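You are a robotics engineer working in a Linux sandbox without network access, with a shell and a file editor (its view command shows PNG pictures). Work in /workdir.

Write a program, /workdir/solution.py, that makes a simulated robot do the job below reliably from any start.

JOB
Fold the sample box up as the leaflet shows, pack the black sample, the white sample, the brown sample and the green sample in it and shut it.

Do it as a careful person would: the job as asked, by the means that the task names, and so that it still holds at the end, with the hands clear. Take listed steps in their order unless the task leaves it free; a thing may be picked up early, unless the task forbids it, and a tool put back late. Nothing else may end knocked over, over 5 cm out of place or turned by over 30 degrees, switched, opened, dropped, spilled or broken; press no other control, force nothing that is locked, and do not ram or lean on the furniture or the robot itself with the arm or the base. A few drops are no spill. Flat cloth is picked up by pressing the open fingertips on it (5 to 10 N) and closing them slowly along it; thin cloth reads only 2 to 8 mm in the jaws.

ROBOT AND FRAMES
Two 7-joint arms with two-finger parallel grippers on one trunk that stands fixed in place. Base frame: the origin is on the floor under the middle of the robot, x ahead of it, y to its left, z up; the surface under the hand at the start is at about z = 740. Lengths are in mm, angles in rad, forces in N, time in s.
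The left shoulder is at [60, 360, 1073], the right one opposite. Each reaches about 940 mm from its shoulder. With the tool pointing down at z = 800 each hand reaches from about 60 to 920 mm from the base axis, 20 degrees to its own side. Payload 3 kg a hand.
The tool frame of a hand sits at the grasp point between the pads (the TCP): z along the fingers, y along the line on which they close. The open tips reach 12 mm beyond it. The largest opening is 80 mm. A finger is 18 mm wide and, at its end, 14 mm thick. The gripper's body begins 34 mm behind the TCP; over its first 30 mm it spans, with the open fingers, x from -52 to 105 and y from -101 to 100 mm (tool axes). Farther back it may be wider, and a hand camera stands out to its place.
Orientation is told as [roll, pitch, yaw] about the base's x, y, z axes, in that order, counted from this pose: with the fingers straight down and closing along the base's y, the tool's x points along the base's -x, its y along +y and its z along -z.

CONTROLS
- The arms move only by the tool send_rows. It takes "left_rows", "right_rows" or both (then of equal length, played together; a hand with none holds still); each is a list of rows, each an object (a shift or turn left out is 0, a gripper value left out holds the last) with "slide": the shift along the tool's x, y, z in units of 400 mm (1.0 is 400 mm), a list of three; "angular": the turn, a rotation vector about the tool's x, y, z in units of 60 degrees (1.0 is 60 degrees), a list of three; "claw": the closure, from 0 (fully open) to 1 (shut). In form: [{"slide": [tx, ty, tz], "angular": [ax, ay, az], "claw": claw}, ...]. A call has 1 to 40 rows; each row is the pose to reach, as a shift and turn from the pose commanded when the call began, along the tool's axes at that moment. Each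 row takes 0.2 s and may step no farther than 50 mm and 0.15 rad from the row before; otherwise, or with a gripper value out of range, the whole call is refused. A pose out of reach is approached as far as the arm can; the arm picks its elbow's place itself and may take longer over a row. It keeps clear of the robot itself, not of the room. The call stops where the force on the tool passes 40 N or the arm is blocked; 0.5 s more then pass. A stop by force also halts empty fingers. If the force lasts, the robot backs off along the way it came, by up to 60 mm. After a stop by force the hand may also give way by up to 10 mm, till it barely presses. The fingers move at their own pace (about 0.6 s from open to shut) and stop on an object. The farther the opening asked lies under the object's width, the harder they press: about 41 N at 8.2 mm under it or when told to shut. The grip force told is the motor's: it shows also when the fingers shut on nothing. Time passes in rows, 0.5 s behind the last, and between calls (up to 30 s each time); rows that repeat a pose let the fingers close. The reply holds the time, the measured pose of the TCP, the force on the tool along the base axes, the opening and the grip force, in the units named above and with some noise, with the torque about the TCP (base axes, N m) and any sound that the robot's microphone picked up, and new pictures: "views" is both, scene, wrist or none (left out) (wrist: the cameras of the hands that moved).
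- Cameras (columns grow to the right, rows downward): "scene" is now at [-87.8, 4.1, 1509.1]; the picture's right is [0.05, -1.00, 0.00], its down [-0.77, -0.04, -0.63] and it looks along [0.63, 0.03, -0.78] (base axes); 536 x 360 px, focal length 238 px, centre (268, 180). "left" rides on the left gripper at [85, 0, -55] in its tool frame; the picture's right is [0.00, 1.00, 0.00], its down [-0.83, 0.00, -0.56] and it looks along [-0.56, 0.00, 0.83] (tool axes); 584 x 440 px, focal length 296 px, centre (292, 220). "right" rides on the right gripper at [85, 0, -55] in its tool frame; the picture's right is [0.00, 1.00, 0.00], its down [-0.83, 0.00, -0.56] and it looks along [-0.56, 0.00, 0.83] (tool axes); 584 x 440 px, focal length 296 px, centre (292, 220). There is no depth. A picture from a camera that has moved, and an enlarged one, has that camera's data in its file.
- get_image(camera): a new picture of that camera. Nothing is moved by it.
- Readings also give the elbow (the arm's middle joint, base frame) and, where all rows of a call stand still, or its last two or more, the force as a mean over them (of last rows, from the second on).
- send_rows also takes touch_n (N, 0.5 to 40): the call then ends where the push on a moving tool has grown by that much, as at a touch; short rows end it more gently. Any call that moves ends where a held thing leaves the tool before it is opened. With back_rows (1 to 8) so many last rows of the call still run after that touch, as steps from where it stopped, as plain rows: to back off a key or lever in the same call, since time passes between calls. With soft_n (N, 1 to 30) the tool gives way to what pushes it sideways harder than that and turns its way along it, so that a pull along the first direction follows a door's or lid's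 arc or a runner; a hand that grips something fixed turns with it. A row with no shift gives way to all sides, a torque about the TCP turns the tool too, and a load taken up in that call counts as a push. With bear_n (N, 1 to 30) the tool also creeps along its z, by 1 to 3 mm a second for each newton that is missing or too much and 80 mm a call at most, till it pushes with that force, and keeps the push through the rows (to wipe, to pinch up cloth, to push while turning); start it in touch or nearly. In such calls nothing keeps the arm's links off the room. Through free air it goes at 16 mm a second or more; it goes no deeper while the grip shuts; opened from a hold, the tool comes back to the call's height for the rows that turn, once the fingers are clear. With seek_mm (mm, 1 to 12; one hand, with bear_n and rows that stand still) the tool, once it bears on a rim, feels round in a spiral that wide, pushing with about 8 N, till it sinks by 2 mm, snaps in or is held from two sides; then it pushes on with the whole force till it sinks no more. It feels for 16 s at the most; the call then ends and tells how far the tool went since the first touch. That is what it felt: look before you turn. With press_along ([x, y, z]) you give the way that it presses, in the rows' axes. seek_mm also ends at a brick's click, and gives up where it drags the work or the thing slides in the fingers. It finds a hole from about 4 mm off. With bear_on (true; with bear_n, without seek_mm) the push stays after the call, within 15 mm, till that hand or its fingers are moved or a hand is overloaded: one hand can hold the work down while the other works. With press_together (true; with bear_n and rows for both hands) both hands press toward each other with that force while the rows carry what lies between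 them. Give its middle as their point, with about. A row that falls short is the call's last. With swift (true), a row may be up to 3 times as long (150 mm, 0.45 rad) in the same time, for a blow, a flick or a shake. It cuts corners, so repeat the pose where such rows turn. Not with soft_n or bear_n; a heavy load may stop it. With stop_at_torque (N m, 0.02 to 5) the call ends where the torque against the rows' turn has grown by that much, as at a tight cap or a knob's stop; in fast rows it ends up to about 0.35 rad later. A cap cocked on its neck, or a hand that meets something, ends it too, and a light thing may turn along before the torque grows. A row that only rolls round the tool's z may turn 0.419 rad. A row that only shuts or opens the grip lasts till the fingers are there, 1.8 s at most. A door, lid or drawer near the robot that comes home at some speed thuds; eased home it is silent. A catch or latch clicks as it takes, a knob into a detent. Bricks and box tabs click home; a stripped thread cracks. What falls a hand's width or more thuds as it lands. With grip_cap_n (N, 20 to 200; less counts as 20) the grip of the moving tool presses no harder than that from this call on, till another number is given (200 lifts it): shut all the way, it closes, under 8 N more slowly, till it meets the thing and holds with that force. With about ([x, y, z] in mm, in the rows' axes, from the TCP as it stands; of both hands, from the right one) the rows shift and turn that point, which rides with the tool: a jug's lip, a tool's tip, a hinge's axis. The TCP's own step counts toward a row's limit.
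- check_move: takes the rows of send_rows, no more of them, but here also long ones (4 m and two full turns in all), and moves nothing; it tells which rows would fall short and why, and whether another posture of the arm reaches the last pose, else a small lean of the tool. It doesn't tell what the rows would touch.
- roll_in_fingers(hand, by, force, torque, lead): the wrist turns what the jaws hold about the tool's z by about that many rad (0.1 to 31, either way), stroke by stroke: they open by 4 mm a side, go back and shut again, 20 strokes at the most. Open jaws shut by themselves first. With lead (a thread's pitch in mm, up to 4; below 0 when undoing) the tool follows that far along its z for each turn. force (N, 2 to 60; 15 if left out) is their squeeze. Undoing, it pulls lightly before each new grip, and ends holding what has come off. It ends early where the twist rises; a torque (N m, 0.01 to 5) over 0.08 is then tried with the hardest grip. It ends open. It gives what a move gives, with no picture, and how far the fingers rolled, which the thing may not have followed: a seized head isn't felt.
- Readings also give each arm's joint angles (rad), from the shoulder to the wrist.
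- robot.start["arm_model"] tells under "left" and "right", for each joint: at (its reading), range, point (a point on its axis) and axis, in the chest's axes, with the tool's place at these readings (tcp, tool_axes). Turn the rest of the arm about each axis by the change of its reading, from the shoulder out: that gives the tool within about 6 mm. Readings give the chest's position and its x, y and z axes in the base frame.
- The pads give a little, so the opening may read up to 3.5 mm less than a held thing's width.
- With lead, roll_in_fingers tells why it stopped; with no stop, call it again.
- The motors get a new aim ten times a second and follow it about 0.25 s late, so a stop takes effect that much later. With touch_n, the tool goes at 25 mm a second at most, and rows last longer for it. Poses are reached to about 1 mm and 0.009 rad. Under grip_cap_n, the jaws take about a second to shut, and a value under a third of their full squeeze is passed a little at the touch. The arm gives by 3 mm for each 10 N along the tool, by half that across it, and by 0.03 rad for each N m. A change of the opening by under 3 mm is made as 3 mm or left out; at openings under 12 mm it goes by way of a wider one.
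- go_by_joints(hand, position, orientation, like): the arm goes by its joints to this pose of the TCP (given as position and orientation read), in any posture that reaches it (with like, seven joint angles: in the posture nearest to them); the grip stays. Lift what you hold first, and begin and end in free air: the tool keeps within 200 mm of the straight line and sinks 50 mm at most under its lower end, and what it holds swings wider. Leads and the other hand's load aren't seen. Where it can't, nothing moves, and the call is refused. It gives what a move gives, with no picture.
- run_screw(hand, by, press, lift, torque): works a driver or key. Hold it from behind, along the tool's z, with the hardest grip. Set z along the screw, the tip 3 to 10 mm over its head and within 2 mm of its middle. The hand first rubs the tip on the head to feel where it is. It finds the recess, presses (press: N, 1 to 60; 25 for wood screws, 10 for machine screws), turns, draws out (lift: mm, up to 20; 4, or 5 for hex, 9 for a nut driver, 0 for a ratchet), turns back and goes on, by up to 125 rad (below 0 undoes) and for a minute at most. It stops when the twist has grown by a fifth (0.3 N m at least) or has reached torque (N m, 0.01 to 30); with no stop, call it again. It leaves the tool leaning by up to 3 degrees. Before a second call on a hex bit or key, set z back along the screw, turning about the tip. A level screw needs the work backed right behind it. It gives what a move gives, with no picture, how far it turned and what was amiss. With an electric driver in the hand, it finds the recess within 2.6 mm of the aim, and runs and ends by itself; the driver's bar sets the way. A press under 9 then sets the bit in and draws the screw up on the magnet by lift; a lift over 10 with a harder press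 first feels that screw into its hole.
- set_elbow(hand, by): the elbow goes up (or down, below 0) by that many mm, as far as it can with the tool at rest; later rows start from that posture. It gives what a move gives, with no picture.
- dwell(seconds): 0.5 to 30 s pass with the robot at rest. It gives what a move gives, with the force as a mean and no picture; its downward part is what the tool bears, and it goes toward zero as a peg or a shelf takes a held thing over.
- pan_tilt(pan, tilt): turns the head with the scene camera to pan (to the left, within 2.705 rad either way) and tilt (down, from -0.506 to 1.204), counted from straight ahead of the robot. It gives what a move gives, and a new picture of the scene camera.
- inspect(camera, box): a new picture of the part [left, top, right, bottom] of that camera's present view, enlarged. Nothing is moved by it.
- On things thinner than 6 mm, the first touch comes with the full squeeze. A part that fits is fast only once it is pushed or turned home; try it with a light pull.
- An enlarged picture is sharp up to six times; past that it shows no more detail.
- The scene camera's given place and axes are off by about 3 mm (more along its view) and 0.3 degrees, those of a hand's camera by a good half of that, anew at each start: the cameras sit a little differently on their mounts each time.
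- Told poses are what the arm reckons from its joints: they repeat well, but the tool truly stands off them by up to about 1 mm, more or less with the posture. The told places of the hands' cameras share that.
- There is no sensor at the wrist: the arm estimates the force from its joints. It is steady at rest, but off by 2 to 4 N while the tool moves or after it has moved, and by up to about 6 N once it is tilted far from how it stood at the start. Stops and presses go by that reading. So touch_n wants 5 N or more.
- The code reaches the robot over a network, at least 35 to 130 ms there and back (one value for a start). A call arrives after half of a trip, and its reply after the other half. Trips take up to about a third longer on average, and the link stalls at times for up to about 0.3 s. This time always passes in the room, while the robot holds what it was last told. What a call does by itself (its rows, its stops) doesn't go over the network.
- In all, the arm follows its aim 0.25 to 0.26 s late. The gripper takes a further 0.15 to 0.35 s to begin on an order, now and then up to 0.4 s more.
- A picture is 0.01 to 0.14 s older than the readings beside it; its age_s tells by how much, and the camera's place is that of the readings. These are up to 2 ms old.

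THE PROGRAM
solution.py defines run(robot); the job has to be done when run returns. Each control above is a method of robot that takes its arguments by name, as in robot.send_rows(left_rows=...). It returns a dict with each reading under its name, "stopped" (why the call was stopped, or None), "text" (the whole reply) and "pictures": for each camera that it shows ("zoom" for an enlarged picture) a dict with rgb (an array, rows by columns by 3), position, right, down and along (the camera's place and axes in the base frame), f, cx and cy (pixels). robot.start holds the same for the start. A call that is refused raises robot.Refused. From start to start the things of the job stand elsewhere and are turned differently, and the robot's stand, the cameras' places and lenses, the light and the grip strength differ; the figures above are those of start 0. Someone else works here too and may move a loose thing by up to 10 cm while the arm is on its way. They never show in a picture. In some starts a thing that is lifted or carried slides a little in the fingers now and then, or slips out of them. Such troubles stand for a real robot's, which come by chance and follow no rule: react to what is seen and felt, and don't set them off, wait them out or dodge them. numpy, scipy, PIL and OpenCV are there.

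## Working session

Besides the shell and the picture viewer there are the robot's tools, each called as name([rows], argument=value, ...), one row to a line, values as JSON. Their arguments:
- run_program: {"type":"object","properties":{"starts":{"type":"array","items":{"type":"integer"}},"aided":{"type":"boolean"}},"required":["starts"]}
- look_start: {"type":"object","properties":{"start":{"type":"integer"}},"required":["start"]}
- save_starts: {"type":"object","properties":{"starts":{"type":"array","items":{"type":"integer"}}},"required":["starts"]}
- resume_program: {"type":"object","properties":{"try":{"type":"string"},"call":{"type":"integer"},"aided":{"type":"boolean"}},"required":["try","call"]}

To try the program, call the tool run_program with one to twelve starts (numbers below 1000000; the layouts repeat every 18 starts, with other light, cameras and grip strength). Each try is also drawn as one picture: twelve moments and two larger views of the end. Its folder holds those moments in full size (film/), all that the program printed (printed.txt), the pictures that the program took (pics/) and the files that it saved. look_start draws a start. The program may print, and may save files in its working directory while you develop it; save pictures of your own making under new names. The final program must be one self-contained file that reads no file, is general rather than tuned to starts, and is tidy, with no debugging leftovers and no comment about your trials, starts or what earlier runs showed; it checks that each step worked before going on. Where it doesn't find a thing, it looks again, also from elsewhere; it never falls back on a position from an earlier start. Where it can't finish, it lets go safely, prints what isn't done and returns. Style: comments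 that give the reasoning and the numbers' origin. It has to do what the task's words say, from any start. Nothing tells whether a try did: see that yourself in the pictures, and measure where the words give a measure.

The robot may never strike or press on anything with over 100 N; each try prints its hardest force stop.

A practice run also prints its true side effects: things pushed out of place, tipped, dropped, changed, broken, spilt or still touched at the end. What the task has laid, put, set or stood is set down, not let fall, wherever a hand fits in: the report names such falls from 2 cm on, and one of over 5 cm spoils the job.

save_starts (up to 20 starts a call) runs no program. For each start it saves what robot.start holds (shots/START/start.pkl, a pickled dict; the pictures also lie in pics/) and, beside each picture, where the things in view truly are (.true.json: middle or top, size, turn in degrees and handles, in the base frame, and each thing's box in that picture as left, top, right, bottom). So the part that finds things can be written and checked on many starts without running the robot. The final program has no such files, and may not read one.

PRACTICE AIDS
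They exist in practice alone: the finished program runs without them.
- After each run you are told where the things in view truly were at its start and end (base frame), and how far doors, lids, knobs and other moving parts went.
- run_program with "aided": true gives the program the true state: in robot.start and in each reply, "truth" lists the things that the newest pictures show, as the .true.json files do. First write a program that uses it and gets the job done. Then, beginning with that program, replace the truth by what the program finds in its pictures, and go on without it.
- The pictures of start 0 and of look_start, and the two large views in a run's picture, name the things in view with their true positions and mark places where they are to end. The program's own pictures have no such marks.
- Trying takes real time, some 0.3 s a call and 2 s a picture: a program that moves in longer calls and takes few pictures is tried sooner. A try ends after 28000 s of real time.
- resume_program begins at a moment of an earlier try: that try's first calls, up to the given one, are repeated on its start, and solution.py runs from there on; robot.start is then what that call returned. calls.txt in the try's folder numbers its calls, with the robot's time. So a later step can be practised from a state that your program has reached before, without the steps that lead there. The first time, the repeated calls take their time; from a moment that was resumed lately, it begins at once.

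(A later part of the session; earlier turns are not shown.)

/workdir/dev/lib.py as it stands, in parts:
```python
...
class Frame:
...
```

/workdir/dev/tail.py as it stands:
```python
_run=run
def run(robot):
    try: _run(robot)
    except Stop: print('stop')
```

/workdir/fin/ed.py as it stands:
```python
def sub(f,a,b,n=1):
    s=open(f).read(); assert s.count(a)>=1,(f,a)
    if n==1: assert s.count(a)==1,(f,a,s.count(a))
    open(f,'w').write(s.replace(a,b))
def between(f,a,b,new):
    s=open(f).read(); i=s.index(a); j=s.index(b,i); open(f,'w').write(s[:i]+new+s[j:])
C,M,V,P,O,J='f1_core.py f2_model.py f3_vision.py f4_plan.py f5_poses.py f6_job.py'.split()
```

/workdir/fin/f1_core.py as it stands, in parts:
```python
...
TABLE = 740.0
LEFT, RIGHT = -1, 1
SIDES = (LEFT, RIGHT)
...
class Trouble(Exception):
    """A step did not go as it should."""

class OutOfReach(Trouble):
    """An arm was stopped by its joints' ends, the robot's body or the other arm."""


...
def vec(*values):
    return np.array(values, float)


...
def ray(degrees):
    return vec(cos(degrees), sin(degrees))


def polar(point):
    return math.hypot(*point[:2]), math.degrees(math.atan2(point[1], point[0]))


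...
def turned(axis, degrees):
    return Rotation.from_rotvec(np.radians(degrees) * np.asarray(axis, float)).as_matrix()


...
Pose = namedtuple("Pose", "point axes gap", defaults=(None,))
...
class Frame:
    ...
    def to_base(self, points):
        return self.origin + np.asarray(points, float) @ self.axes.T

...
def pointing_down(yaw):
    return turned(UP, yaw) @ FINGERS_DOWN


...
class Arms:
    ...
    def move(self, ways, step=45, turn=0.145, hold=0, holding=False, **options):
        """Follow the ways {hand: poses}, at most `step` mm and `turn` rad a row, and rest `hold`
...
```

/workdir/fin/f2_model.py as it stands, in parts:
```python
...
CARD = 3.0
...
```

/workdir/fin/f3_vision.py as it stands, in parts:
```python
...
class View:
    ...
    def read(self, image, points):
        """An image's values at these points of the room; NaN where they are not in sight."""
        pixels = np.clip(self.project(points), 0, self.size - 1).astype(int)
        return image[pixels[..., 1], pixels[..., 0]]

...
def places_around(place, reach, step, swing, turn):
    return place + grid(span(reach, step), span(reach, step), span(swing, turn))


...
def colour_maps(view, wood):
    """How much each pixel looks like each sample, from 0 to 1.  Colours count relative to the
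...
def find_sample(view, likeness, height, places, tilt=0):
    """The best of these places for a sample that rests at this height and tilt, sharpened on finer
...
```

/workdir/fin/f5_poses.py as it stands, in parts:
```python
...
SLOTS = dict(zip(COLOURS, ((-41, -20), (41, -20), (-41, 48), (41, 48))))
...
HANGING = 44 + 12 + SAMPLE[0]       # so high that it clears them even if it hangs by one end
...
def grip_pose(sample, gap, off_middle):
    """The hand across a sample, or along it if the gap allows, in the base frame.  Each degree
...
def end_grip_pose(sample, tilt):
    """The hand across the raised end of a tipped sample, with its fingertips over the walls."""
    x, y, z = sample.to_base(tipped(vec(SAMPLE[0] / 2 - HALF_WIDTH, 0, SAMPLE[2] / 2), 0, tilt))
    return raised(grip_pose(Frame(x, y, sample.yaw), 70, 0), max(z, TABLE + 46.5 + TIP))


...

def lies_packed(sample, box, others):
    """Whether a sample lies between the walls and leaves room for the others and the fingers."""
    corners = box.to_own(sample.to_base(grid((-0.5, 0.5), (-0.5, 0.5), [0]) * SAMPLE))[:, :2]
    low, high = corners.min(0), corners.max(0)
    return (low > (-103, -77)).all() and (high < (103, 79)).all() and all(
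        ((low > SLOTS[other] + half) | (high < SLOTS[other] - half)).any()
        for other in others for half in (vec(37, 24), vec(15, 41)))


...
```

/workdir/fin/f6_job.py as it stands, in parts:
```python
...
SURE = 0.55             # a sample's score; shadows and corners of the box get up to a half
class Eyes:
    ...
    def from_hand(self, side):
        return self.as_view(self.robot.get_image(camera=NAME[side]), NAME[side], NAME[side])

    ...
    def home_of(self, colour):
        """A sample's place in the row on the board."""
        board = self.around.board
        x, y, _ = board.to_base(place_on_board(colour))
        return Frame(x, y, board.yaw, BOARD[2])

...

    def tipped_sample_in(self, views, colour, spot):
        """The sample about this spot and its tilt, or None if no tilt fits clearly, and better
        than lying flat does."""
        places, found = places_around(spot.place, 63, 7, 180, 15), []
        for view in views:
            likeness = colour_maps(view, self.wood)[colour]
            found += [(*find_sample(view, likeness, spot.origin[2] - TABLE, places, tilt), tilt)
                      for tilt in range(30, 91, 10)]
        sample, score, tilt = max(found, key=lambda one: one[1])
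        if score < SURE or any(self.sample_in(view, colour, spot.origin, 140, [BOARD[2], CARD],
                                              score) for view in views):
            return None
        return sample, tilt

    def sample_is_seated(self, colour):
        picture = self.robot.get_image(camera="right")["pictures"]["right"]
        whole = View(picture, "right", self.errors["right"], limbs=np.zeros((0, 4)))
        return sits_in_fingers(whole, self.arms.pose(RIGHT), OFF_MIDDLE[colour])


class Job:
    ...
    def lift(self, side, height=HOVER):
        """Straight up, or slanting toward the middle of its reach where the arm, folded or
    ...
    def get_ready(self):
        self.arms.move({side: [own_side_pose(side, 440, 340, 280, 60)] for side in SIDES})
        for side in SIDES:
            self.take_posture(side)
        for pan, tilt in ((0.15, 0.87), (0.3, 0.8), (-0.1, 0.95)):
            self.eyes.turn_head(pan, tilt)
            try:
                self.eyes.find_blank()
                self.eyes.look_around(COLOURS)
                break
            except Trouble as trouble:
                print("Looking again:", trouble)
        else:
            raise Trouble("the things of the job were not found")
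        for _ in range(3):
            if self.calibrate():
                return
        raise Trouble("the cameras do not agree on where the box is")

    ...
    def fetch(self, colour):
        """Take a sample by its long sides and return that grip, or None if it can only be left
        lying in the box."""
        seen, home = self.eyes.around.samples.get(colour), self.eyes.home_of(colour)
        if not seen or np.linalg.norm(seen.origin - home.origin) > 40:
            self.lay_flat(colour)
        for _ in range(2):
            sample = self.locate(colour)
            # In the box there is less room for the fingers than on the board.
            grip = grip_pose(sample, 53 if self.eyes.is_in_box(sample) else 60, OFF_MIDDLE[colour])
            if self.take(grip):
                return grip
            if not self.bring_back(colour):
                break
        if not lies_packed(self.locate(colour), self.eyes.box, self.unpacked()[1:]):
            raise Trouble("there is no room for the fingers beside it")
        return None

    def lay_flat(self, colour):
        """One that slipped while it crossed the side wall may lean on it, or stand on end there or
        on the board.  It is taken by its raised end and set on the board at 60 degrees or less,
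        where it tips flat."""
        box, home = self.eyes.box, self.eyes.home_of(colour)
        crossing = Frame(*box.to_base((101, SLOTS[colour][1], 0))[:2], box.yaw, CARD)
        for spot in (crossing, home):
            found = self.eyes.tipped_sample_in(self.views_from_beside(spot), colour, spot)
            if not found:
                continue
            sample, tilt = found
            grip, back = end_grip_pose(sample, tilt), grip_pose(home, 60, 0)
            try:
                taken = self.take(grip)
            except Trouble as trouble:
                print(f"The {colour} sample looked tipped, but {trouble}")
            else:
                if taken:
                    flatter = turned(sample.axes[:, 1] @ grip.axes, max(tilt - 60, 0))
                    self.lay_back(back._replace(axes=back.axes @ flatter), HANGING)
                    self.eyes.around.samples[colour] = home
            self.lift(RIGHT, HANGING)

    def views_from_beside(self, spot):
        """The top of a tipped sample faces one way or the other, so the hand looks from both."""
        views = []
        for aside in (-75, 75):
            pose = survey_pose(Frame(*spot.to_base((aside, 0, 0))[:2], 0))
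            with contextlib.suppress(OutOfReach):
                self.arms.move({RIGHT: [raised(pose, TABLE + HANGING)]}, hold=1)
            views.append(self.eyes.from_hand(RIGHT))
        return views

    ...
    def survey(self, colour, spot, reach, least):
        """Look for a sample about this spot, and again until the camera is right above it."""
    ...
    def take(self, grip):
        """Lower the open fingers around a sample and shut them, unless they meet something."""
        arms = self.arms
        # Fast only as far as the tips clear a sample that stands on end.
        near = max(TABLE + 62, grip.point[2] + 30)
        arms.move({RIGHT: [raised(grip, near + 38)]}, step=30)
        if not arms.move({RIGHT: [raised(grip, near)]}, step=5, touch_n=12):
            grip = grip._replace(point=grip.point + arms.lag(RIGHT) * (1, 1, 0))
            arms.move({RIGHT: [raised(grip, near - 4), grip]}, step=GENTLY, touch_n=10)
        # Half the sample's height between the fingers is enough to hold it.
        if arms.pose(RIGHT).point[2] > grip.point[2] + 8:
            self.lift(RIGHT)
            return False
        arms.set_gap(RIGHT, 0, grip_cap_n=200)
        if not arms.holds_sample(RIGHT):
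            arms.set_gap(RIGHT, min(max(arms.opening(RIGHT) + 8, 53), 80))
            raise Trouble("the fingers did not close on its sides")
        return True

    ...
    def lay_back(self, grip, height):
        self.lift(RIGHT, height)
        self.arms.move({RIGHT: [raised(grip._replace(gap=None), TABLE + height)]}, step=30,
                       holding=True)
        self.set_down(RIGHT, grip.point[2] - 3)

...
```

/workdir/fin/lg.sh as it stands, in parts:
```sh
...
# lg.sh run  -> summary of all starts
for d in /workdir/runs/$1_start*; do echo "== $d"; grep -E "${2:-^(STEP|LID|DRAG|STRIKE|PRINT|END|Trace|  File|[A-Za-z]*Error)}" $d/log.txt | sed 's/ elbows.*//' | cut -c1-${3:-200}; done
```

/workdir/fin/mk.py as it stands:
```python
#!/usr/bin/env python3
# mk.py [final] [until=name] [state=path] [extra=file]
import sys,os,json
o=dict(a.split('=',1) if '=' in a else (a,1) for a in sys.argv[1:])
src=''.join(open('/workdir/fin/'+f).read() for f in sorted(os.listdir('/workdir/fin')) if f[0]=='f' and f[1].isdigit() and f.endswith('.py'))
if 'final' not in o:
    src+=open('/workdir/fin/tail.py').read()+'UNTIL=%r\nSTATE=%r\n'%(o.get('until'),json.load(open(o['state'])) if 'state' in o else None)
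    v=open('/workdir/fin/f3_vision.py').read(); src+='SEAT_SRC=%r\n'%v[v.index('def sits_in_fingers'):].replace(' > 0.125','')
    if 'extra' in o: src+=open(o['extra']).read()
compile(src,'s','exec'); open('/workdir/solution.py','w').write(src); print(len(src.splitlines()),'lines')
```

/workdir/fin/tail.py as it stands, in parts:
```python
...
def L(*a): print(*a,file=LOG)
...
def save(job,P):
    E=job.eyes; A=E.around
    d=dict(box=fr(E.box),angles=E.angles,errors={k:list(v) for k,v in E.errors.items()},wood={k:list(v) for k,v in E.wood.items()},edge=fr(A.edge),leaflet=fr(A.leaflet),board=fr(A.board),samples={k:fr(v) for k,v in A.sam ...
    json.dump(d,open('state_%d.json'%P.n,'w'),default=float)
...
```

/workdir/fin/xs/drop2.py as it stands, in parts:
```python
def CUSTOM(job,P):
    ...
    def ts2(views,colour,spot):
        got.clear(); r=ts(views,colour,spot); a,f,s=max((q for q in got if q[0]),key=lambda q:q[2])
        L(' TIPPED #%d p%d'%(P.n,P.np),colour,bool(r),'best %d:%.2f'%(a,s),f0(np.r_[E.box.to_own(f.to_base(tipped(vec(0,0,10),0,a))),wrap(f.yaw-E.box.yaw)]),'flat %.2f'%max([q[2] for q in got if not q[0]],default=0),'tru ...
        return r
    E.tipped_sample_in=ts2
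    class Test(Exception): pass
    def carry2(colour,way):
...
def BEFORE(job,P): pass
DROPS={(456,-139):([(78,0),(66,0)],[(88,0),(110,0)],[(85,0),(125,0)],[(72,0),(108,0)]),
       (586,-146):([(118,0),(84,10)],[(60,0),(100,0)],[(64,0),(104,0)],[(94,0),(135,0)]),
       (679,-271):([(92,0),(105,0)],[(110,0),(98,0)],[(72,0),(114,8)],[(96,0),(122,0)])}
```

```bash
cd /workdir/runs/123_start4; head -5 log.txt | cut -c1-200; grep "^DROPPED\|TIPPED.*True\|TIPPED.*true (\|^PRINT\|^DRAG\|^STEP.*\(wall\|wing\|flap\)" log.txt | cut -c1-125; grep -B3 "passed its limit" log.txt | grep -v "AROUND\|STEP\|PRINT" | cut -c1-170
```

```text
STRIKE #192 front wall ['left', 'right'] (451,48,-109)
  #193 356 send_ 4  L(-23.3,-222.3,53.0) F(-2,1,0) w40.0 pin28  left hand out of reach, approached as far as the arm can: row 1 (row 1: the arm would meet the robot's body; short by 19.0 mm and 0.0 ra
  #194 358 send_ 5  L(3.4,-175.9,130.0) F(-1,1,0) w40.0 pin27  
  #195 359 send_ 4  R(58.1,43.1,25.0) F(-1,-0,-3) w0.0  
  #196 361 send_ 6  R(57.9,43.1,130.4) F(1,0,-2) w0.0  
DRAG #202 left (-104,10,32) (451,49,-109) -> (491,59,-115)
STEP #214 t=392 front wall ['left', 'right'] room 18 elbows (-27,541,1331) (-27,-535,1335)
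PRINT #244 Trouble with the front wall: stopped in row 3 (left hand): the force on the tool passed its limit at 51 N (the rea
STEP #253 t=450 front wall ['left', 'right'] room 20 elbows (-25,534,1336) (-21,-529,1340)
DRAG #325 left (-105,10,32) (499,63,-115) -> (439,-37,-79)
STEP #338 t=566 flap ['left', 'right'] room 18 elbows (-25,535,1336) (-23,-530,1339)
STEP #374 t=640 right wing ['right', 'left'] room 24 elbows (-25,536,1335) (-17,-524,1345)
STEP #410 t=696 left wing ['left', 'right'] room 47 elbows (-19,527,1343) (-23,-535,1336)
PRINT #429 Trouble with the left wing: stopped in row 8 (right hand): the force on the tool passed its limit at 40 N (the rea
STEP #438 t=738 left wing ['left', 'right'] room 45 elbows (-25,535,1335) (-27,-535,1334)
DROPPED #485 black 92 0
 TIPPED #498 p72 black False best 90:0.58 (73,-25,38,-171) flat 0.59 true (67,-20,38,-22)
 TIPPED #502 p74 black False best 30:0.02 (330,198,38,-46) flat 0.00 true (67,-20,38,-22)
PRINT #514 Trouble with the black sample: it is not to be seen
 TIPPED #527 p86 black False best 40:0.55 (84,-14,33,178) flat 0.00 true (67,-20,38,-22)
 TIPPED #531 p88 black False best 60:0.03 (339,191,47,118) flat 0.00 true (67,-20,38,-22)
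PRINT #539 Trouble with the black sample: it is not to be seen
 TIPPED #552 p98 black True best 90:0.60 (73,-25,38,-170) flat 0.57 true (67,-20,38,-22)
DROPPED #577 black 105 0
 TIPPED #590 p108 black False best 30:0.60 (175,-11,29,-147) flat 0.72 true (176,1,10,19)
 TIPPED #594 p110 black False best 80:0.02 (333,211,48,91) flat 0.00 true (176,1,10,19)
DROPPED #631 white 110 0
 TIPPED #644 p129 white False best 30:0.63 (180,-26,29,-170) flat 0.72 true (156,-20,66,-1)
 TIPPED #648 p131 white False best 30:0.10 (256,170,38,-7) flat 0.00 true (156,-20,66,-1)
DROPPED #659 white 98 0
DROPPED #707 brown 72 0
 TIPPED #720 p156 brown True best 40:0.65 (70,46,33,1) flat 0.57 true (70,48,32,0)
DROPPED #745 brown 114 8
 TIPPED #758 p166 brown True best 30:0.59 (125,60,29,110) flat 0.54 true (134,51,35,20)
PRINT #763 The brown sample looked tipped, but the fingers did not close on its sides
 TIPPED #768 p168 brown False best 90:0.14 (271,99,47,110) flat 0.00 true (134,51,35,20)
PRINT #776 Trouble with the brown sample: it is not to be seen
 TIPPED #788 p178 brown True best 30:0.57 (126,61,29,112) flat 0.50 true (134,52,35,20)
PRINT #793 The brown sample looked tipped, but the fingers did not close on its sides
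 TIPPED #798 p180 brown False best 90:0.12 (269,100,47,104) flat 0.00 true (134,52,35,20)
PRINT #806 Trouble with the brown sample: it is not to be seen
 TIPPED #818 p190 brown True best 30:0.55 (125,60,29,109) flat 0.54 true (134,52,35,20)
PRINT #823 The brown sample looked tipped, but the fingers did not close on its sides
 TIPPED #828 p192 brown False best 90:0.13 (270,99,47,110) flat 0.00 true (134,52,35,20)
PRINT #836 Trouble with the brown sample: it is not to be seen
 TIPPED #848 p202 brown True best 30:0.56 (126,60,29,111) flat 0.50 true (134,51,35,20)
PRINT #853 The brown sample looked tipped, but the fingers did not close on its sides
 TIPPED #858 p204 brown False best 90:0.12 (271,99,47,108) flat 0.00 true (134,51,35,20)
PRINT #866 Trouble with the brown sample: it is not to be seen
 TIPPED #878 p214 brown True best 30:0.56 (126,60,29,111) flat 0.52 true (134,51,35,20)
PRINT #883 The brown sample looked tipped, but the fingers did not close on its sides
 TIPPED #888 p216 brown False best 90:0.14 (271,98,47,110) flat 0.00 true (134,51,35,20)
PRINT #896 Trouble with the brown sample: it is not to be seen
PRINT stopped the brown sample failed five times
  #241 434 send_ 3 {'touch_n': 32} L(-23.3,-82.7,46.9) F(-5,-3,9) w33.1 pin28  
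  #242 435 send_ 3 {'touch_n': 32} L(-23.3,-79.4,43.9) F(-4,-4,14) w32.4 pin27  
  #243 436 send_ 3 {'touch_n': 32} L(-22.5,-73.3,44.9) F(-2,-6,17) w37.4 pin26  
  #244 438 send_ 3 {'touch_n': 32} L(-23.2,-69.0,48.3) F(-3,-0,2) w38.2 pin4 STOP stopped in row 3 (left hand): the force on the tool passed its limit at 51 N (the readin
--
  #426 720 send_ 2  L(-145.7,185.5,13.4) F(-7,-3,4) w0.0 pin28  
  #427 722 send_ 7  L(-140.4,185.5,30.9) F(-15,-2,-2) w0.0 pin27  
  #428 724 send_ 5  L(-151.1,185.9,15.2) F(-1,1,0) w0.0 pin28  
  #429 726 send_ 18  L(-139.2,185.6,26.8) F(-1,-0,-0) w0.0 pin0 STOP stopped in row 8 (right hand): the force on the tool passed its limit at 40 N (the readings are from 
```

```bash
cd /workdir/runs/123_start4/pics; python3 - <<'E'
import glob
from PIL import Image
fs=sorted(glob.glob('*.png')); print(len(fs), fs[:4])
import re
pick=[f for f in fs if re.match(r'0*(165|166)_',f)]; print(pick)
ims=[Image.open(f).convert('RGB').resize((438,330)) for f in pick]
o=Image.new('RGB',(438*len(ims),330))
for i,m in enumerate(ims): o.paste(m,(438*i,0))
o.save('/workdir/pics/t.png')
E
```

```text
220 ['228_scene.png', '235_zoom.png', '236_zoom.png', '237_zoom.png']
[]Traceback (most recent call last):
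    fh = fp.fileno()
         ^^^^^^^^^
AttributeError: '_idat' object has no attribute 'fileno'

During handling of the above exception, another exception occurred:

Traceback (most recent call last):
  File "<stdin>", line 9, in <module>
ValueError: cannot write empty image
```

View /workdir/pics/t.png

```text
The path /workdir/pics/t.png does not exist. Please provide a valid path.
```

```bash
cd /workdir/runs/123_start4/pics; python3 - <<'E'
import glob
from PIL import Image
fs=sorted(glob.glob('*.png'),key=lambda f:int(f.split('_')[0]))
pick=[fs[i-1] for i in (71,165,166)]; print(pick)
ims=[Image.open(f).convert('RGB').resize((438,330)) for f in pick]
o=Image.new('RGB',(438*len(ims),330))
for i,m in enumerate(ims): o.paste(m,(438*i,0))
o.save('/workdir/pics/t.png')
E
```

```text
['547_right.png', '815_right.png', '817_right.png']
```

View /workdir/pics/t.png

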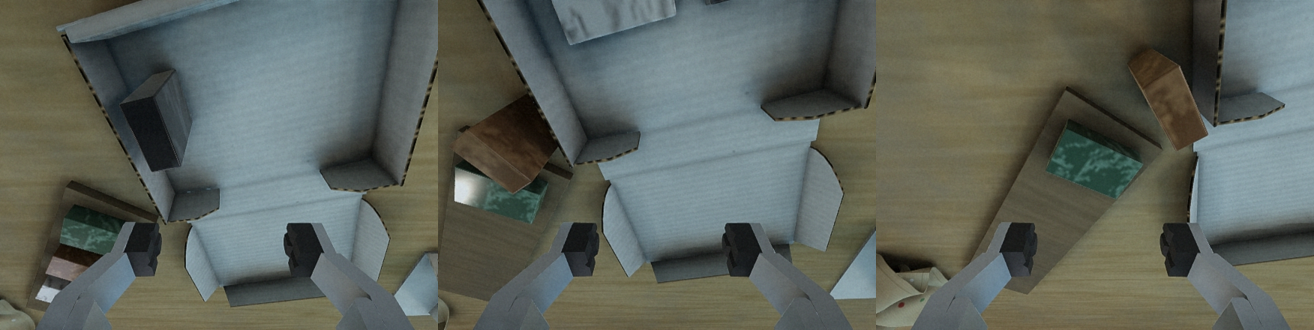

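```bash
cd /workdir/fin; python3 - <<'E'
import sys; sys.path.insert(0,'/workdir/fin')
from ed import *
between(J,'''        for aside in (-75, 75):''','''            views.append(self.eyes.from_hand(RIGHT))
        return views''','''        for side in SIDES:
            with contextlib.suppress(OutOfReach):
                self.arms.move({RIGHT: [beside_pose(spot, side)]}, hold=1)
''')
sub(O,'def lies_packed(','''def beside_pose(spot, side):
    """The hand's camera (85 behind the TCP) so far to one side of a spot that it sees the face of
    a sample that stands on end there, and turned toward it as far as the wrist easily goes."""
    camera = spot.to_base((side * 115, 0, 0))
    yaw = np.clip(polar(spot.origin - camera)[1], -55, 90)
    return Pose(vec(*camera[:2] + 85 * ray(yaw) - (20, 0), TABLE + HANGING), pointing_down(yaw), 70)


def lies_packed(''')
E
./mk.py final; python3 lint.py; awk 'length>100{print FILENAME": "FNR}' f?_*.py; grep "^STEP.*sample" ../runs/123_start4/log.txt | head -1 | cut -c1-60; ls ../runs/123_start4/state_4*; head -3 ../runs/123_start4/calls.txt; grep "^STEP.*sample" ../runs/122_start2/log.txt | head -1 | cut -c1-60;  grep "^STEP.*sample" ../runs/122_start6/log.txt | head -1 | cut -c1-60
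```

```text
2161 lines
unused run
undefined set()
STEP #474 t=792 black sample ['right'] room 15 elbows (-25,5
../runs/123_start4/state_409.json
../runs/123_start4/state_437.json
../runs/123_start4/state_472.json
../runs/123_start4/state_492.json
1 2.9 s send_rows
2 8.2 s go_by_joints
3 13.3 s go_by_joints
STEP #332 t=579 black sample ['right'] room 23 elbows (-25,5
STEP #351 t=635 black sample ['right'] room 27 elbows (-37,5
```

```bash
cd /workdir/fin; python3 - <<'E'
s=open('xs/drop2.py').read(); s=s[:s.index('DROPS={')]+'''DROPS={(456,-139):([(78,0),(66,0)],[(88,0),(110,0)],[(85,0),(125,0)],[(72,0),(108,0)]),
       (586,-146):([(118,0),(84,10)],[(62,0),(93,0)],[(68,0),(112,0)],[(94,0),(115,0)]),
       (679,-271):([(92,0),(118,0)],[(82,0),(124,0)],[(90,0),(114,8)],[(80,0),(122,0)])}
'''
open('xs/drop2.py','w').write(s)
E
./mk.py extra=xs/drop2.py
```

```text
2341 lines
```

run_program(starts=[2,4,6], aided=true)

```text
start 2: the program ran to its end; ended at 1130 s after 649 calls; force stops 1, the hardest at 40 N; side effects: none; picture: runs/124_start2/film.png
truly, at the start (base frame, mm): sample box middle [479.0, 182.0, 741.0], turned -101.0 degrees; sample middle [340.0, -150.0, 762.0], turned -81.0 degrees; sample box inside top [481.0, 181.0, 743.0], turned -101.0 degrees; sample middle [417.0, -143.0, 762.0], turned -88.0 degrees; sample middle [495.0, -135.0, 762.0], turned -86.0 degrees; sample middle [573.0, -128.0, 762.0], turned -79.0 degrees; sample box left back ear middle [604.0, 282.0, 741.0], turned to 0.0 degrees (shut 90.0, open 0.0); sample box left side middle [503.0, 302.0, 741.0], turned to 0.0 degrees (shut 90.0, open 0.0); sample box back wall middle [581.0, 161.0, 741.0], turned to -0.0 degrees (shut 90.0, open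 0.0); sample box left lid wing middle [702.0, 253.0, 741.0], turned to 0.0 degrees (shut 90.0, open 0.0); sample box lid middle [677.0, 142.0, 741.0], turned to 0.0 degrees (shut 90.0, open 0.0); sample box left front ear middle [400.0, 323.0, 741.0], turned to -0.0 degrees (shut 90.0, open 0.0); sample box front wall middle [378.0, 202.0, 741.0], turned to -0.0 degrees (shut 90.0, open 0.0); sample box wall top middle [354.0, 207.0, 741.0], turned to -0.0 degrees (shut 90.0, open 0.0); sample box right back ear middle [556.0, 41.0, 741.0], turned to 0.0 degrees (shut 90.0, open 0.0); sample box lid flap middle [768.0, 124.0, 741.0], turned to 0.0 degrees (shut 90.0, open 0.0)
truly, at the end (base frame, mm): sample box middle [453.0, 45.0, 741.0], turned -82.0 degrees; sample middle [427.0, 84.0, 753.0], turned -82.0 degrees; sample box inside top [455.0, 45.0, 743.0], turned -82.0 degrees; sample middle [451.0, -73.0, 784.0], turned -85.0 degrees; sample middle [495.0, -136.0, 762.0], turned -86.0 degrees; sample middle [573.0, -128.0, 762.0], turned -80.0 degrees; box leaflet middle [755.0, 552.0, 873.0], turned -109.0 degrees; sample box left side middle [438.0, 145.0, 763.0], turned to 88.7 degrees (shut 90.0, open 0.0); drop cloth middle [779.0, -389.0, 765.0], its own corners [[858.0, -486.0, 747.0], [811.0, -392.0, 741.0], [860.0, -312.0, 780.0], [696.0, -386.0, 743.0]], 16% lying open
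truly, parts that move: sample box left back ear turns from 90 (shut) to 0 (open) degrees: 0 at the start, -24.3 to 150.6 on the way, 87.7 at the end; sample box left side turns from 90 (shut) to 0 (open) degrees: 0 at the start, 0 to 144.7 on the way, 88.7 at the end; sample box back wall turns from 90 (shut) to 0 (open) degrees: -0 at the start, -0.9 to 0.1 on the way, 0 at the end; sample box left lid wing turns from 90 (shut) to 0 (open) degrees: 0 at the start, 0 to 98.4 on the way, 55.8 at the end; sample box lid turns from 90 (shut) to 0 (open) degrees: 0 at the start, 0 to 0.1 on the way, 0 at the end; sample box left front ear turns from 90 (shut) to 0 (open) degrees: -0 at the start, -24.3 to 150.2 on the way, 89.5 at the end; sample box front wall turns from 90 (shut) to 0 (open) degrees: -0 at the start, -0 to 90.6 on the way, 89.4 at the end; sample box wall top turns from 90 (shut) to 0 (open) degrees: -0 at the start, -0 to 98.3 on the way, 81 at the end
Trouble with the front wall: stopped in row 3 (left hand): the force on the tool passed its limit at 40 N (the readings are from after the stop); the commanded pose is now the measured one
Trouble with the white sample: it is not to be seen
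Trouble with the white sample: it is not to be seen
Trouble with the white sample: it is not to be seen
Trouble with the white sample: it is not to be seen
Trouble with the white sample: it is not to be seen

start 4: the program ran to its end; ended at 1504 s after 798 calls; force stops 0; side effects: none; picture: runs/124_start4/film.png
truly, at the start (base frame, mm): sample box middle [528.0, 37.0, 741.0], turned -85.0 degrees; sample middle [778.0, -335.0, 762.0], turned 60.0 degrees; sample box inside top [530.0, 37.0, 743.0], turned -85.0 degrees; sample middle [712.0, -292.0, 762.0], turned 53.0 degrees; sample middle [647.0, -250.0, 762.0], turned 55.0 degrees; sample middle [581.0, -207.0, 762.0], turned 62.0 degrees; sample box front wall middle [425.0, 27.0, 741.0], turned to -0.0 degrees (shut 90.0, open 0.0); sample box wall top middle [401.0, 24.0, 741.0], turned to -0.0 degrees (shut 90.0, open 0.0); sample box left side middle [516.0, 159.0, 741.0], turned to 0.0 degrees (shut 90.0, open 0.0); sample box left front ear middle [412.0, 149.0, 741.0], turned to -0.0 degrees (shut 90.0, open 0.0); sample box inner wall middle [376.0, 22.0, 741.0], turned to 0.0 degrees (shut 90.0, open 0.0); sample box back wall middle [631.0, 46.0, 741.0], turned to -0.0 degrees (shut 90.0, open 0.0); sample box right side middle [540.0, -86.0, 741.0], turned to 0.0 degrees (shut 90.0, open 0.0); sample box right front ear middle [435.0, -96.0, 741.0], turned to -0.0 degrees (shut 90.0, open 0.0); sample box left back ear middle [619.0, 169.0, 741.0], turned to 0.0 degrees (shut 90.0, open 0.0); sample board middle [679.0, -271.0, 746.0], turned 57.0 degrees
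truly, at the end (base frame, mm): sample box inside top [433.0, -26.0, 743.0], turned -80.0 degrees; box leaflet middle [726.0, 421.0, 873.0], turned -86.0 degrees; sample board middle [680.0, -271.0, 746.0], turned 57.0 degrees
truly, parts that move: sample box front wall turns from 90 (shut) to 0 (open) degrees: -0 at the start, -0 to 90.8 on the way, 89.4 at the end; sample box wall top turns from 90 (shut) to 0 (open) degrees: -0 at the start, -0 to 98.6 on the way, 80.7 at the end; sample box left side turns from 90 (shut) to 0 (open) degrees: 0 at the start, 0 to 142 on the way, 89.9 at the end; sample box left front ear turns from 90 (shut) to 0 (open) degrees: -0 at the start, -17.1 to 157.1 on the way, 89.6 at the end; sample box inner wall turns from 90 (shut) to 0 (open) degrees: 0 at the start, 0 to 109.1 on the way, 98.2 at the end; sample box back wall turns from 90 (shut) to 0 (open) degrees: -0 at the start, -1 to 90.6 on the way, 90.6 at the end; sample box right side turns from 90 (shut) to 0 (open) degrees: 0 at the start, 0 to 143.3 on the way, 88.7 at the end; sample box right front ear turns from 90 (shut) to 0 (open) degrees: -0 at the start, -20.5 to 142.3 on the way, 89.5 at the end

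start 6: the program ran to its end; ended at 1851 s after 977 calls; force stops 0; side effects: none; picture: runs/124_start6/film.png
truly, at the start (base frame, mm): sample box middle [568.0, 156.0, 741.0], turned -97.0 degrees; sample middle [471.0, -169.0, 762.0], turned -76.0 degrees; sample box inside top [570.0, 156.0, 743.0], turned -97.0 degrees; sample middle [548.0, -153.0, 762.0], turned -83.0 degrees; sample middle [624.0, -138.0, 762.0], turned -81.0 degrees; sample middle [701.0, -123.0, 762.0], turned -74.0 degrees; sample box left front ear middle [478.0, 291.0, 741.0], turned to -0.0 degrees (shut 90.0, open 0.0); sample box left side middle [583.0, 279.0, 741.0], turned to 0.0 degrees (shut 90.0, open 0.0); sample box front wall middle [466.0, 168.0, 741.0], turned to -0.0 degrees (shut 90.0, open 0.0); sample box wall top middle [441.0, 171.0, 741.0], turned to -0.0 degrees (shut 90.0, open 0.0); sample box inner wall middle [417.0, 174.0, 741.0], turned to -0.0 degrees (shut 90.0, open 0.0); sample board middle [586.0, -146.0, 746.0], turned -79.0 degrees; sample box left back ear middle [684.0, 267.0, 741.0], turned to 0.0 degrees (shut 90.0, open 0.0); sample box back wall middle [671.0, 144.0, 741.0], turned to -0.0 degrees (shut 90.0, open 0.0); sample box right front ear middle [449.0, 47.0, 741.0], turned to -0.0 degrees (shut 90.0, open 0.0); sample box right side middle [554.0, 34.0, 741.0], turned to 0.0 degrees (shut 90.0, open 0.0)
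truly, at the end (base frame, mm): sample box inside top [515.0, 112.0, 743.0], turned -92.0 degrees; sample box left side middle [516.0, 213.0, 763.0], turned to 90.0 degrees (shut 90.0, open 0.0); sample box left lid wing middle [518.0, 209.0, 764.0], turned to 87.5 degrees (shut 90.0, open 0.0)
truly, parts that move: sample box left front ear turns from 90 (shut) to 0 (open) degrees: -0 at the start, -21.1 to 141.5 on the way, 89.6 at the end; sample box left side turns from 90 (shut) to 0 (open) degrees: 0 at the start, 0 to 143.5 on the way, 90 at the end; sample box front wall turns from 90 (shut) to 0 (open) degrees: -0 at the start, -0 to 90.7 on the way, 89.4 at the end; sample box wall top turns from 90 (shut) to 0 (open) degrees: -0 at the start, -0 to 98.4 on the way, 80.8 at the end; sample box inner wall turns from 90 (shut) to 0 (open) degrees: -0 at the start, -0 to 110 on the way, 98.2 at the end; sample box left back ear turns from 90 (shut) to 0 (open) degrees: 0 at the start, -21.1 to 149.8 on the way, 90 at the end; sample box back wall turns from 90 (shut) to 0 (open) degrees: -0 at the start, -1 to 90.6 on the way, 90.6 at the end; sample box right front ear turns from 90 (shut) to 0 (open) degrees: -0 at the start, -18.9 to 146.7 on the way, 89.6 at the end
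Trouble with the black sample: it is not to be seen
Trouble with the black sample: the fingers did not close on its sides
The brown sample looked tipped, but the fingers did not close on its sides
Trouble with the brown sample: it is not to be seen
Trouble with the brown sample: it is not to be seen
Trouble with the brown sample: it is not to be seen
```

```bash
cd /workdir/runs; for s in 2 4 6; do echo == $s; grep "^DROPPED\|TIPPED.*best [0-9]*:0.[4-9]\|^PRINT" 124_start$s/log.txt | sed 's/#[0-9]* //; s/ p[0-9]* / /; s/Trouble with the//' | cut -c1-100 | uniq; done
```

```text
== 2
PRINT  front wall: stopped in row 3 (left hand): the force on the tool passed its limit at 40 N (the
DROPPED black 78 0
 TIPPED black True best 30:0.70 (74,-22,29,4) flat 0.59 true (71,-22,33,1)
 TIPPED black False best 90:0.61 (172,-153,47,172) flat 0.71 true 
DROPPED black 66 0
 TIPPED black False best 60:0.74 (52,-24,38,0) flat 0.93 true 
DROPPED white 88 0
 TIPPED white True best 30:0.66 (84,-18,29,9) flat 0.54 true (80,-23,36,-0)
 TIPPED white False best 30:0.63 (151,-69,38,168) flat 1.00 true 
DROPPED white 110 0
 TIPPED white False best 50:0.70 (112,-17,36,-180) flat 0.82 true (115,-18,44,-3)
 TIPPED white False best 80:0.42 (113,-13,48,-2) flat 0.00 true (115,-18,44,-3)
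PRINT  white sample: it is not to be seen
 TIPPED white False best 50:0.68 (113,-19,36,-176) flat 0.82 true (116,-18,44,-3)
 TIPPED white False best 80:0.44 (113,-13,48,-2) flat 0.00 true (116,-18,44,-3)
PRINT  white sample: it is not to be seen
 TIPPED white False best 30:0.69 (109,-16,29,176) flat 0.82 true (116,-18,44,-3)
 TIPPED white False best 80:0.41 (112,-12,48,1) flat 0.00 true (116,-18,44,-3)
PRINT  white sample: it is not to be seen
 TIPPED white False best 30:0.69 (108,-15,29,177) flat 0.83 true (115,-18,44,-3)
PRINT  white sample: it is not to be seen
 TIPPED white False best 50:0.69 (113,-18,36,-179) flat 0.83 true (116,-18,44,-3)
 TIPPED white False best 80:0.41 (110,-18,48,4) flat 0.00 true (116,-18,44,-3)
PRINT  white sample: it is not to be seen
PRINT stopped the white sample failed five times
== 4
DROPPED black 92 0
 TIPPED black True best 50:0.77 (86,-17,36,5) flat 0.49 true (84,-17,37,-0)
 TIPPED black False best 30:0.66 (345,304,38,135) flat 0.93 true 
DROPPED black 118 0
 TIPPED black True best 60:0.88 (129,-21,38,-170) flat 0.54 true (126,-21,35,10)
 TIPPED black False best 30:0.65 (381,274,38,-43) flat 0.87 true 
DROPPED white 82 0
 TIPPED white True best 40:0.97 (77,-15,33,2) flat 0.48 true (76,-15,34,0)
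 TIPPED white False best 30:0.60 (297,238,38,-45) flat 0.98 true 
DROPPED white 124 0
 TIPPED white True best 60:0.85 (127,-22,38,179) flat 0.58 true (124,-22,34,-0)
 TIPPED white False best 60:0.62 (297,242,47,-37) flat 0.98 true 
DROPPED brown 90 0
 TIPPED brown True best 50:0.73 (85,49,36,0) flat 0.50 true (83,48,37,-0)
 TIPPED brown False best 80:0.54 (254,177,48,-42) flat 0.00 true 
DROPPED brown 114 8
 TIPPED brown True best 90:0.75 (139,52,38,-172) flat 0.57 true (137,53,35,10)
 TIPPED brown False best 60:0.55 (242,181,47,-47) flat 0.00 true 
DROPPED green 80 0
 TIPPED green True best 30:0.74 (71,46,29,2) flat 0.54 true (70,45,32,1)
 TIPPED green False best 40:0.60 (185,127,42,-45) flat 0.81 true 
DROPPED green 122 0
 TIPPED green True best 40:0.73 (120,49,33,177) flat 0.66 true (122,47,35,-0)
 TIPPED green False best 30:0.65 (188,129,38,139) flat 0.87 true 
== 6
DROPPED black 118 0
 TIPPED black False best 30:0.50 (127,-13,29,113) flat 0.00 true (126,-18,35,-10)
PRINT  black sample: it is not to be seen
 TIPPED black False best 30:0.51 (127,-17,29,167) flat 0.00 true (126,-18,35,-10)
PRINT  black sample: the fingers did not close on its sides
 TIPPED black True best 40:0.80 (142,-30,33,-180) flat 0.53 true (138,-27,30,0)
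 TIPPED black False best 80:0.61 (260,-48,48,7) flat 0.75 true 
DROPPED black 84 10
 TIPPED black True best 50:0.77 (77,-25,36,0) flat 0.62 true (77,-23,35,3)
 TIPPED black False best 70:0.65 (253,-48,48,13) flat 0.77 true 
DROPPED white 62 0
 TIPPED white False best 50:0.60 (55,-21,36,-2) flat 0.85 true 
DROPPED white 93 0
 TIPPED white False best 40:0.65 (25,-27,33,-2) flat 0.96 true 
DROPPED brown 68 0
 TIPPED brown False best 60:0.65 (53,48,38,1) flat 0.66 true 
DROPPED brown 112 0
 TIPPED brown True best 70:0.74 (129,52,39,179) flat 0.68 true (136,51,35,1)
PRINT The brown sample looked tipped, but the fingers did not close on its sides
PRINT  brown sample: it is not to be seen
 TIPPED brown False best 90:0.64 (144,30,38,-166) flat 0.64 true (144,31,35,15)
PRINT  brown sample: it is not to be seen
 TIPPED brown False best 90:0.62 (144,30,38,-162) flat 0.64 true (144,31,35,15)
PRINT  brown sample: it is not to be seen
 TIPPED brown True best 90:0.65 (144,30,38,-163) flat 0.64 true (144,31,35,15)
 TIPPED brown False best 30:0.57 (219,102,38,9) flat 0.66 true 
DROPPED green 94 0
 TIPPED green False best 30:0.72 (24,51,29,-4) flat 0.78 true 
DROPPED green 115 0
 TIPPED green True best 50:0.86 (128,49,36,180) flat 0.70 true (126,50,33,-0)
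 TIPPED green False best 80:0.60 (250,196,48,-174) flat 0.80 true 
```

```bash
cd /workdir/fin; python3 - <<'E'
import sys; sys.path.insert(0,'/workdir/fin')
from ed import *
between(J,'    def tipped_sample_in(','    def sample_is_seated(','''    def tipped_sample_in(self, views, colour, spot):
        """The tipped sample about this spot that fits best in any view, its score and its tilt."""
        places, found = places_around(spot.place, 63, 7, 180, 15), []
        for view in views:
            likeness = colour_maps(view, self.wood)[colour]
            found += [(*find_sample(view, likeness, spot.origin[2] - TABLE, places, tilt), tilt)
                      for tilt in range(30, 91, 10)]
        return max(found, key=lambda one: one[1])

''')
between(J,'    def lay_flat(self, colour):','    def views_from_beside','''    def lay_flat_if_tipped(self, colour):
        """One that slipped while it crossed the side wall may lean on it, or stand on end there or
        on the board.  From the side a flat one can look tipped too; a look from above decides."""
        eyes, box = self.eyes, self.eyes.box
        crossing = Frame(*box.to_base((101, SLOTS[colour][1], 0))[:2], box.yaw, CARD)
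        for spot in (crossing, eyes.home_of(colour)):
            sample, score, tilt = eyes.tipped_sample_in(self.views_from_beside(spot), colour, spot)
            if score > SURE and not self.survey(colour, sample, 70, score):
                self.lay_flat(colour, sample, tilt)

    def lay_flat(self, colour, sample, tilt):
        """Take it by its raised end.  Set on the board at 60 degrees or less, it tips flat."""
        home = self.eyes.home_of(colour)
        grip, back = end_grip_pose(sample, tilt), grip_pose(home, 60, 0)
        flatter = turned(sample.axes[:, 1] @ grip.axes, max(tilt - 60, 0))
        with contextlib.suppress(Missed):
            if self.take(grip):
                self.lay_back(back._replace(axes=back.axes @ flatter), HANGING)
                self.eyes.around.samples[colour] = home
        self.lift(RIGHT, HANGING)

''')
sub(J,'''            self.lay_flat(colour)
''','''            self.lay_flat_if_tipped(colour)
''')
sub(J,'raise Trouble("the fingers did not close on its sides")','raise Missed("the fingers did not close on its sides")')
sub(C,'''class OutOfReach(Trouble):''','''class Missed(Trouble):
    """The fingers have shut, but not on a sample."""


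class OutOfReach(Trouble):''')
s=open('xs/drop2.py').read()
s=s.replace("colour,bool(r),'best","colour,'best").replace("'flat %.2f'%max([q[2] for q in got if not q[0]],default=0),","")
s=s.replace("    class Test(Exception)","    lf=job.lay_flat\n    def lf2(*a): L('LAYFLAT'); lf(*a)\n    job.lay_flat=lf2\n    class Test(Exception)")
s=s[:s.index('DROPS={')]+'''DROPS={(456,-139):([(120,0)],[(110,0),(70,0)],[(85,0),(125,0)],[(74,0),(112,0)])}
'''
open('xs/drop2.py','w').write(s)
E
./mk.py final; python3 lint.py; awk 'length>100{print FILENAME": "FNR}' f?_*.py; grep "^STEP.*sample" ../runs/124_start2/log.txt | head -1 | cut -c1-60; ./mk.py state=../runs/122_start2/state_330.json extra=xs/drop2.py
```

```text
2158 lines
unused run
undefined set()
STEP #381 t=662 black sample ['right'] room 21 elbows (-27,5
2339 lines
```

resume_program(try="122_start2", call=330, aided=true)

```text
start 2: the program ran to its end; ended at 1424 s after 459 calls; force stops 0; side effects: none; picture: runs/125_start2/film.png
truly, at the start (base frame, mm): sample box middle [479.0, 182.0, 741.0], turned -101.0 degrees; sample middle [340.0, -150.0, 762.0], turned -81.0 degrees; sample box inside top [481.0, 181.0, 743.0], turned -101.0 degrees; sample middle [417.0, -143.0, 762.0], turned -88.0 degrees; sample middle [495.0, -135.0, 762.0], turned -86.0 degrees; sample middle [573.0, -128.0, 762.0], turned -79.0 degrees; sample box left back ear middle [604.0, 282.0, 741.0], turned to 0.0 degrees (shut 90.0, open 0.0); sample box left side middle [503.0, 302.0, 741.0], turned to 0.0 degrees (shut 90.0, open 0.0); sample box back wall middle [581.0, 161.0, 741.0], turned to -0.0 degrees (shut 90.0, open 0.0); sample box left lid wing middle [702.0, 253.0, 741.0], turned to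 0.0 degrees (shut 90.0, open 0.0); sample box lid middle [677.0, 142.0, 741.0], turned to 0.0 degrees (shut 90.0, open 0.0); sample box left front ear middle [400.0, 323.0, 741.0], turned to -0.0 degrees (shut 90.0, open 0.0); sample box front wall middle [378.0, 202.0, 741.0], turned to -0.0 degrees (shut 90.0, open 0.0); sample box wall top middle [354.0, 207.0, 741.0], turned to -0.0 degrees (shut 90.0, open 0.0); sample box right back ear middle [556.0, 41.0, 741.0], turned to 0.0 degrees (shut 90.0, open 0.0); sample box lid flap middle [768.0, 124.0, 741.0], turned to 0.0 degrees (shut 90.0, open 0.0)
truly, at the end (base frame, mm): sample box inside top [444.0, 36.0, 743.0], turned -81.0 degrees; box leaflet middle [755.0, 552.0, 873.0], turned -109.0 degrees; drop cloth middle [779.0, -389.0, 765.0], its own corners [[858.0, -486.0, 747.0], [811.0, -392.0, 741.0], [860.0, -312.0, 780.0], [696.0, -386.0, 743.0]], 16% lying open
truly, parts that move: sample box left back ear turns from 90 (shut) to 0 (open) degrees: 0 at the start, -23.7 to 149.2 on the way, 90 at the end; sample box left side turns from 90 (shut) to 0 (open) degrees: 0 at the start, 0 to 144.5 on the way, 89.3 at the end; sample box back wall turns from 90 (shut) to 0 (open) degrees: -0 at the start, -0.9 to 90.6 on the way, 90.6 at the end; sample box left lid wing turns from 90 (shut) to 0 (open) degrees: 0 at the start, -0.1 to 99.5 on the way, 87.4 at the end; sample box lid turns from 90 (shut) to 0 (open) degrees: 0 at the start, -0.1 to 91.7 on the way, 91.7 at the end; sample box left front ear turns from 90 (shut) to 0 (open) degrees: -0 at the start, -23.8 to 149.9 on the way, 89.5 at the end; sample box front wall turns from 90 (shut) to 0 (open) degrees: -0 at the start, -0 to 90.7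 on the way, 89.4 at the end; sample box wall top turns from 90 (shut) to 0 (open) degrees: -0 at the start, -0 to 98.7 on the way, 79.9 at the end
```

```bash
cd /workdir/fin; grep -c LAYFLAT ../runs/125_start2/log.txt; grep -c DROPPED ../runs/125_start2/log.txt; tail -1 ../runs/125_start2/log.txt; ./mk.py final; python3 lint.py; cp ../solution.py old/final_v7.py
```

```text
9
7
END #789 t=1424 real=1344 ['black sample', 'brown sample', 'flap', 'front wall', 'green sample', 'left ears', 'left side', 'left wing', 'lid', 'right ears', 'right side', 'right wing', 'white sample']
2158 lines
unused run
undefined set()
```

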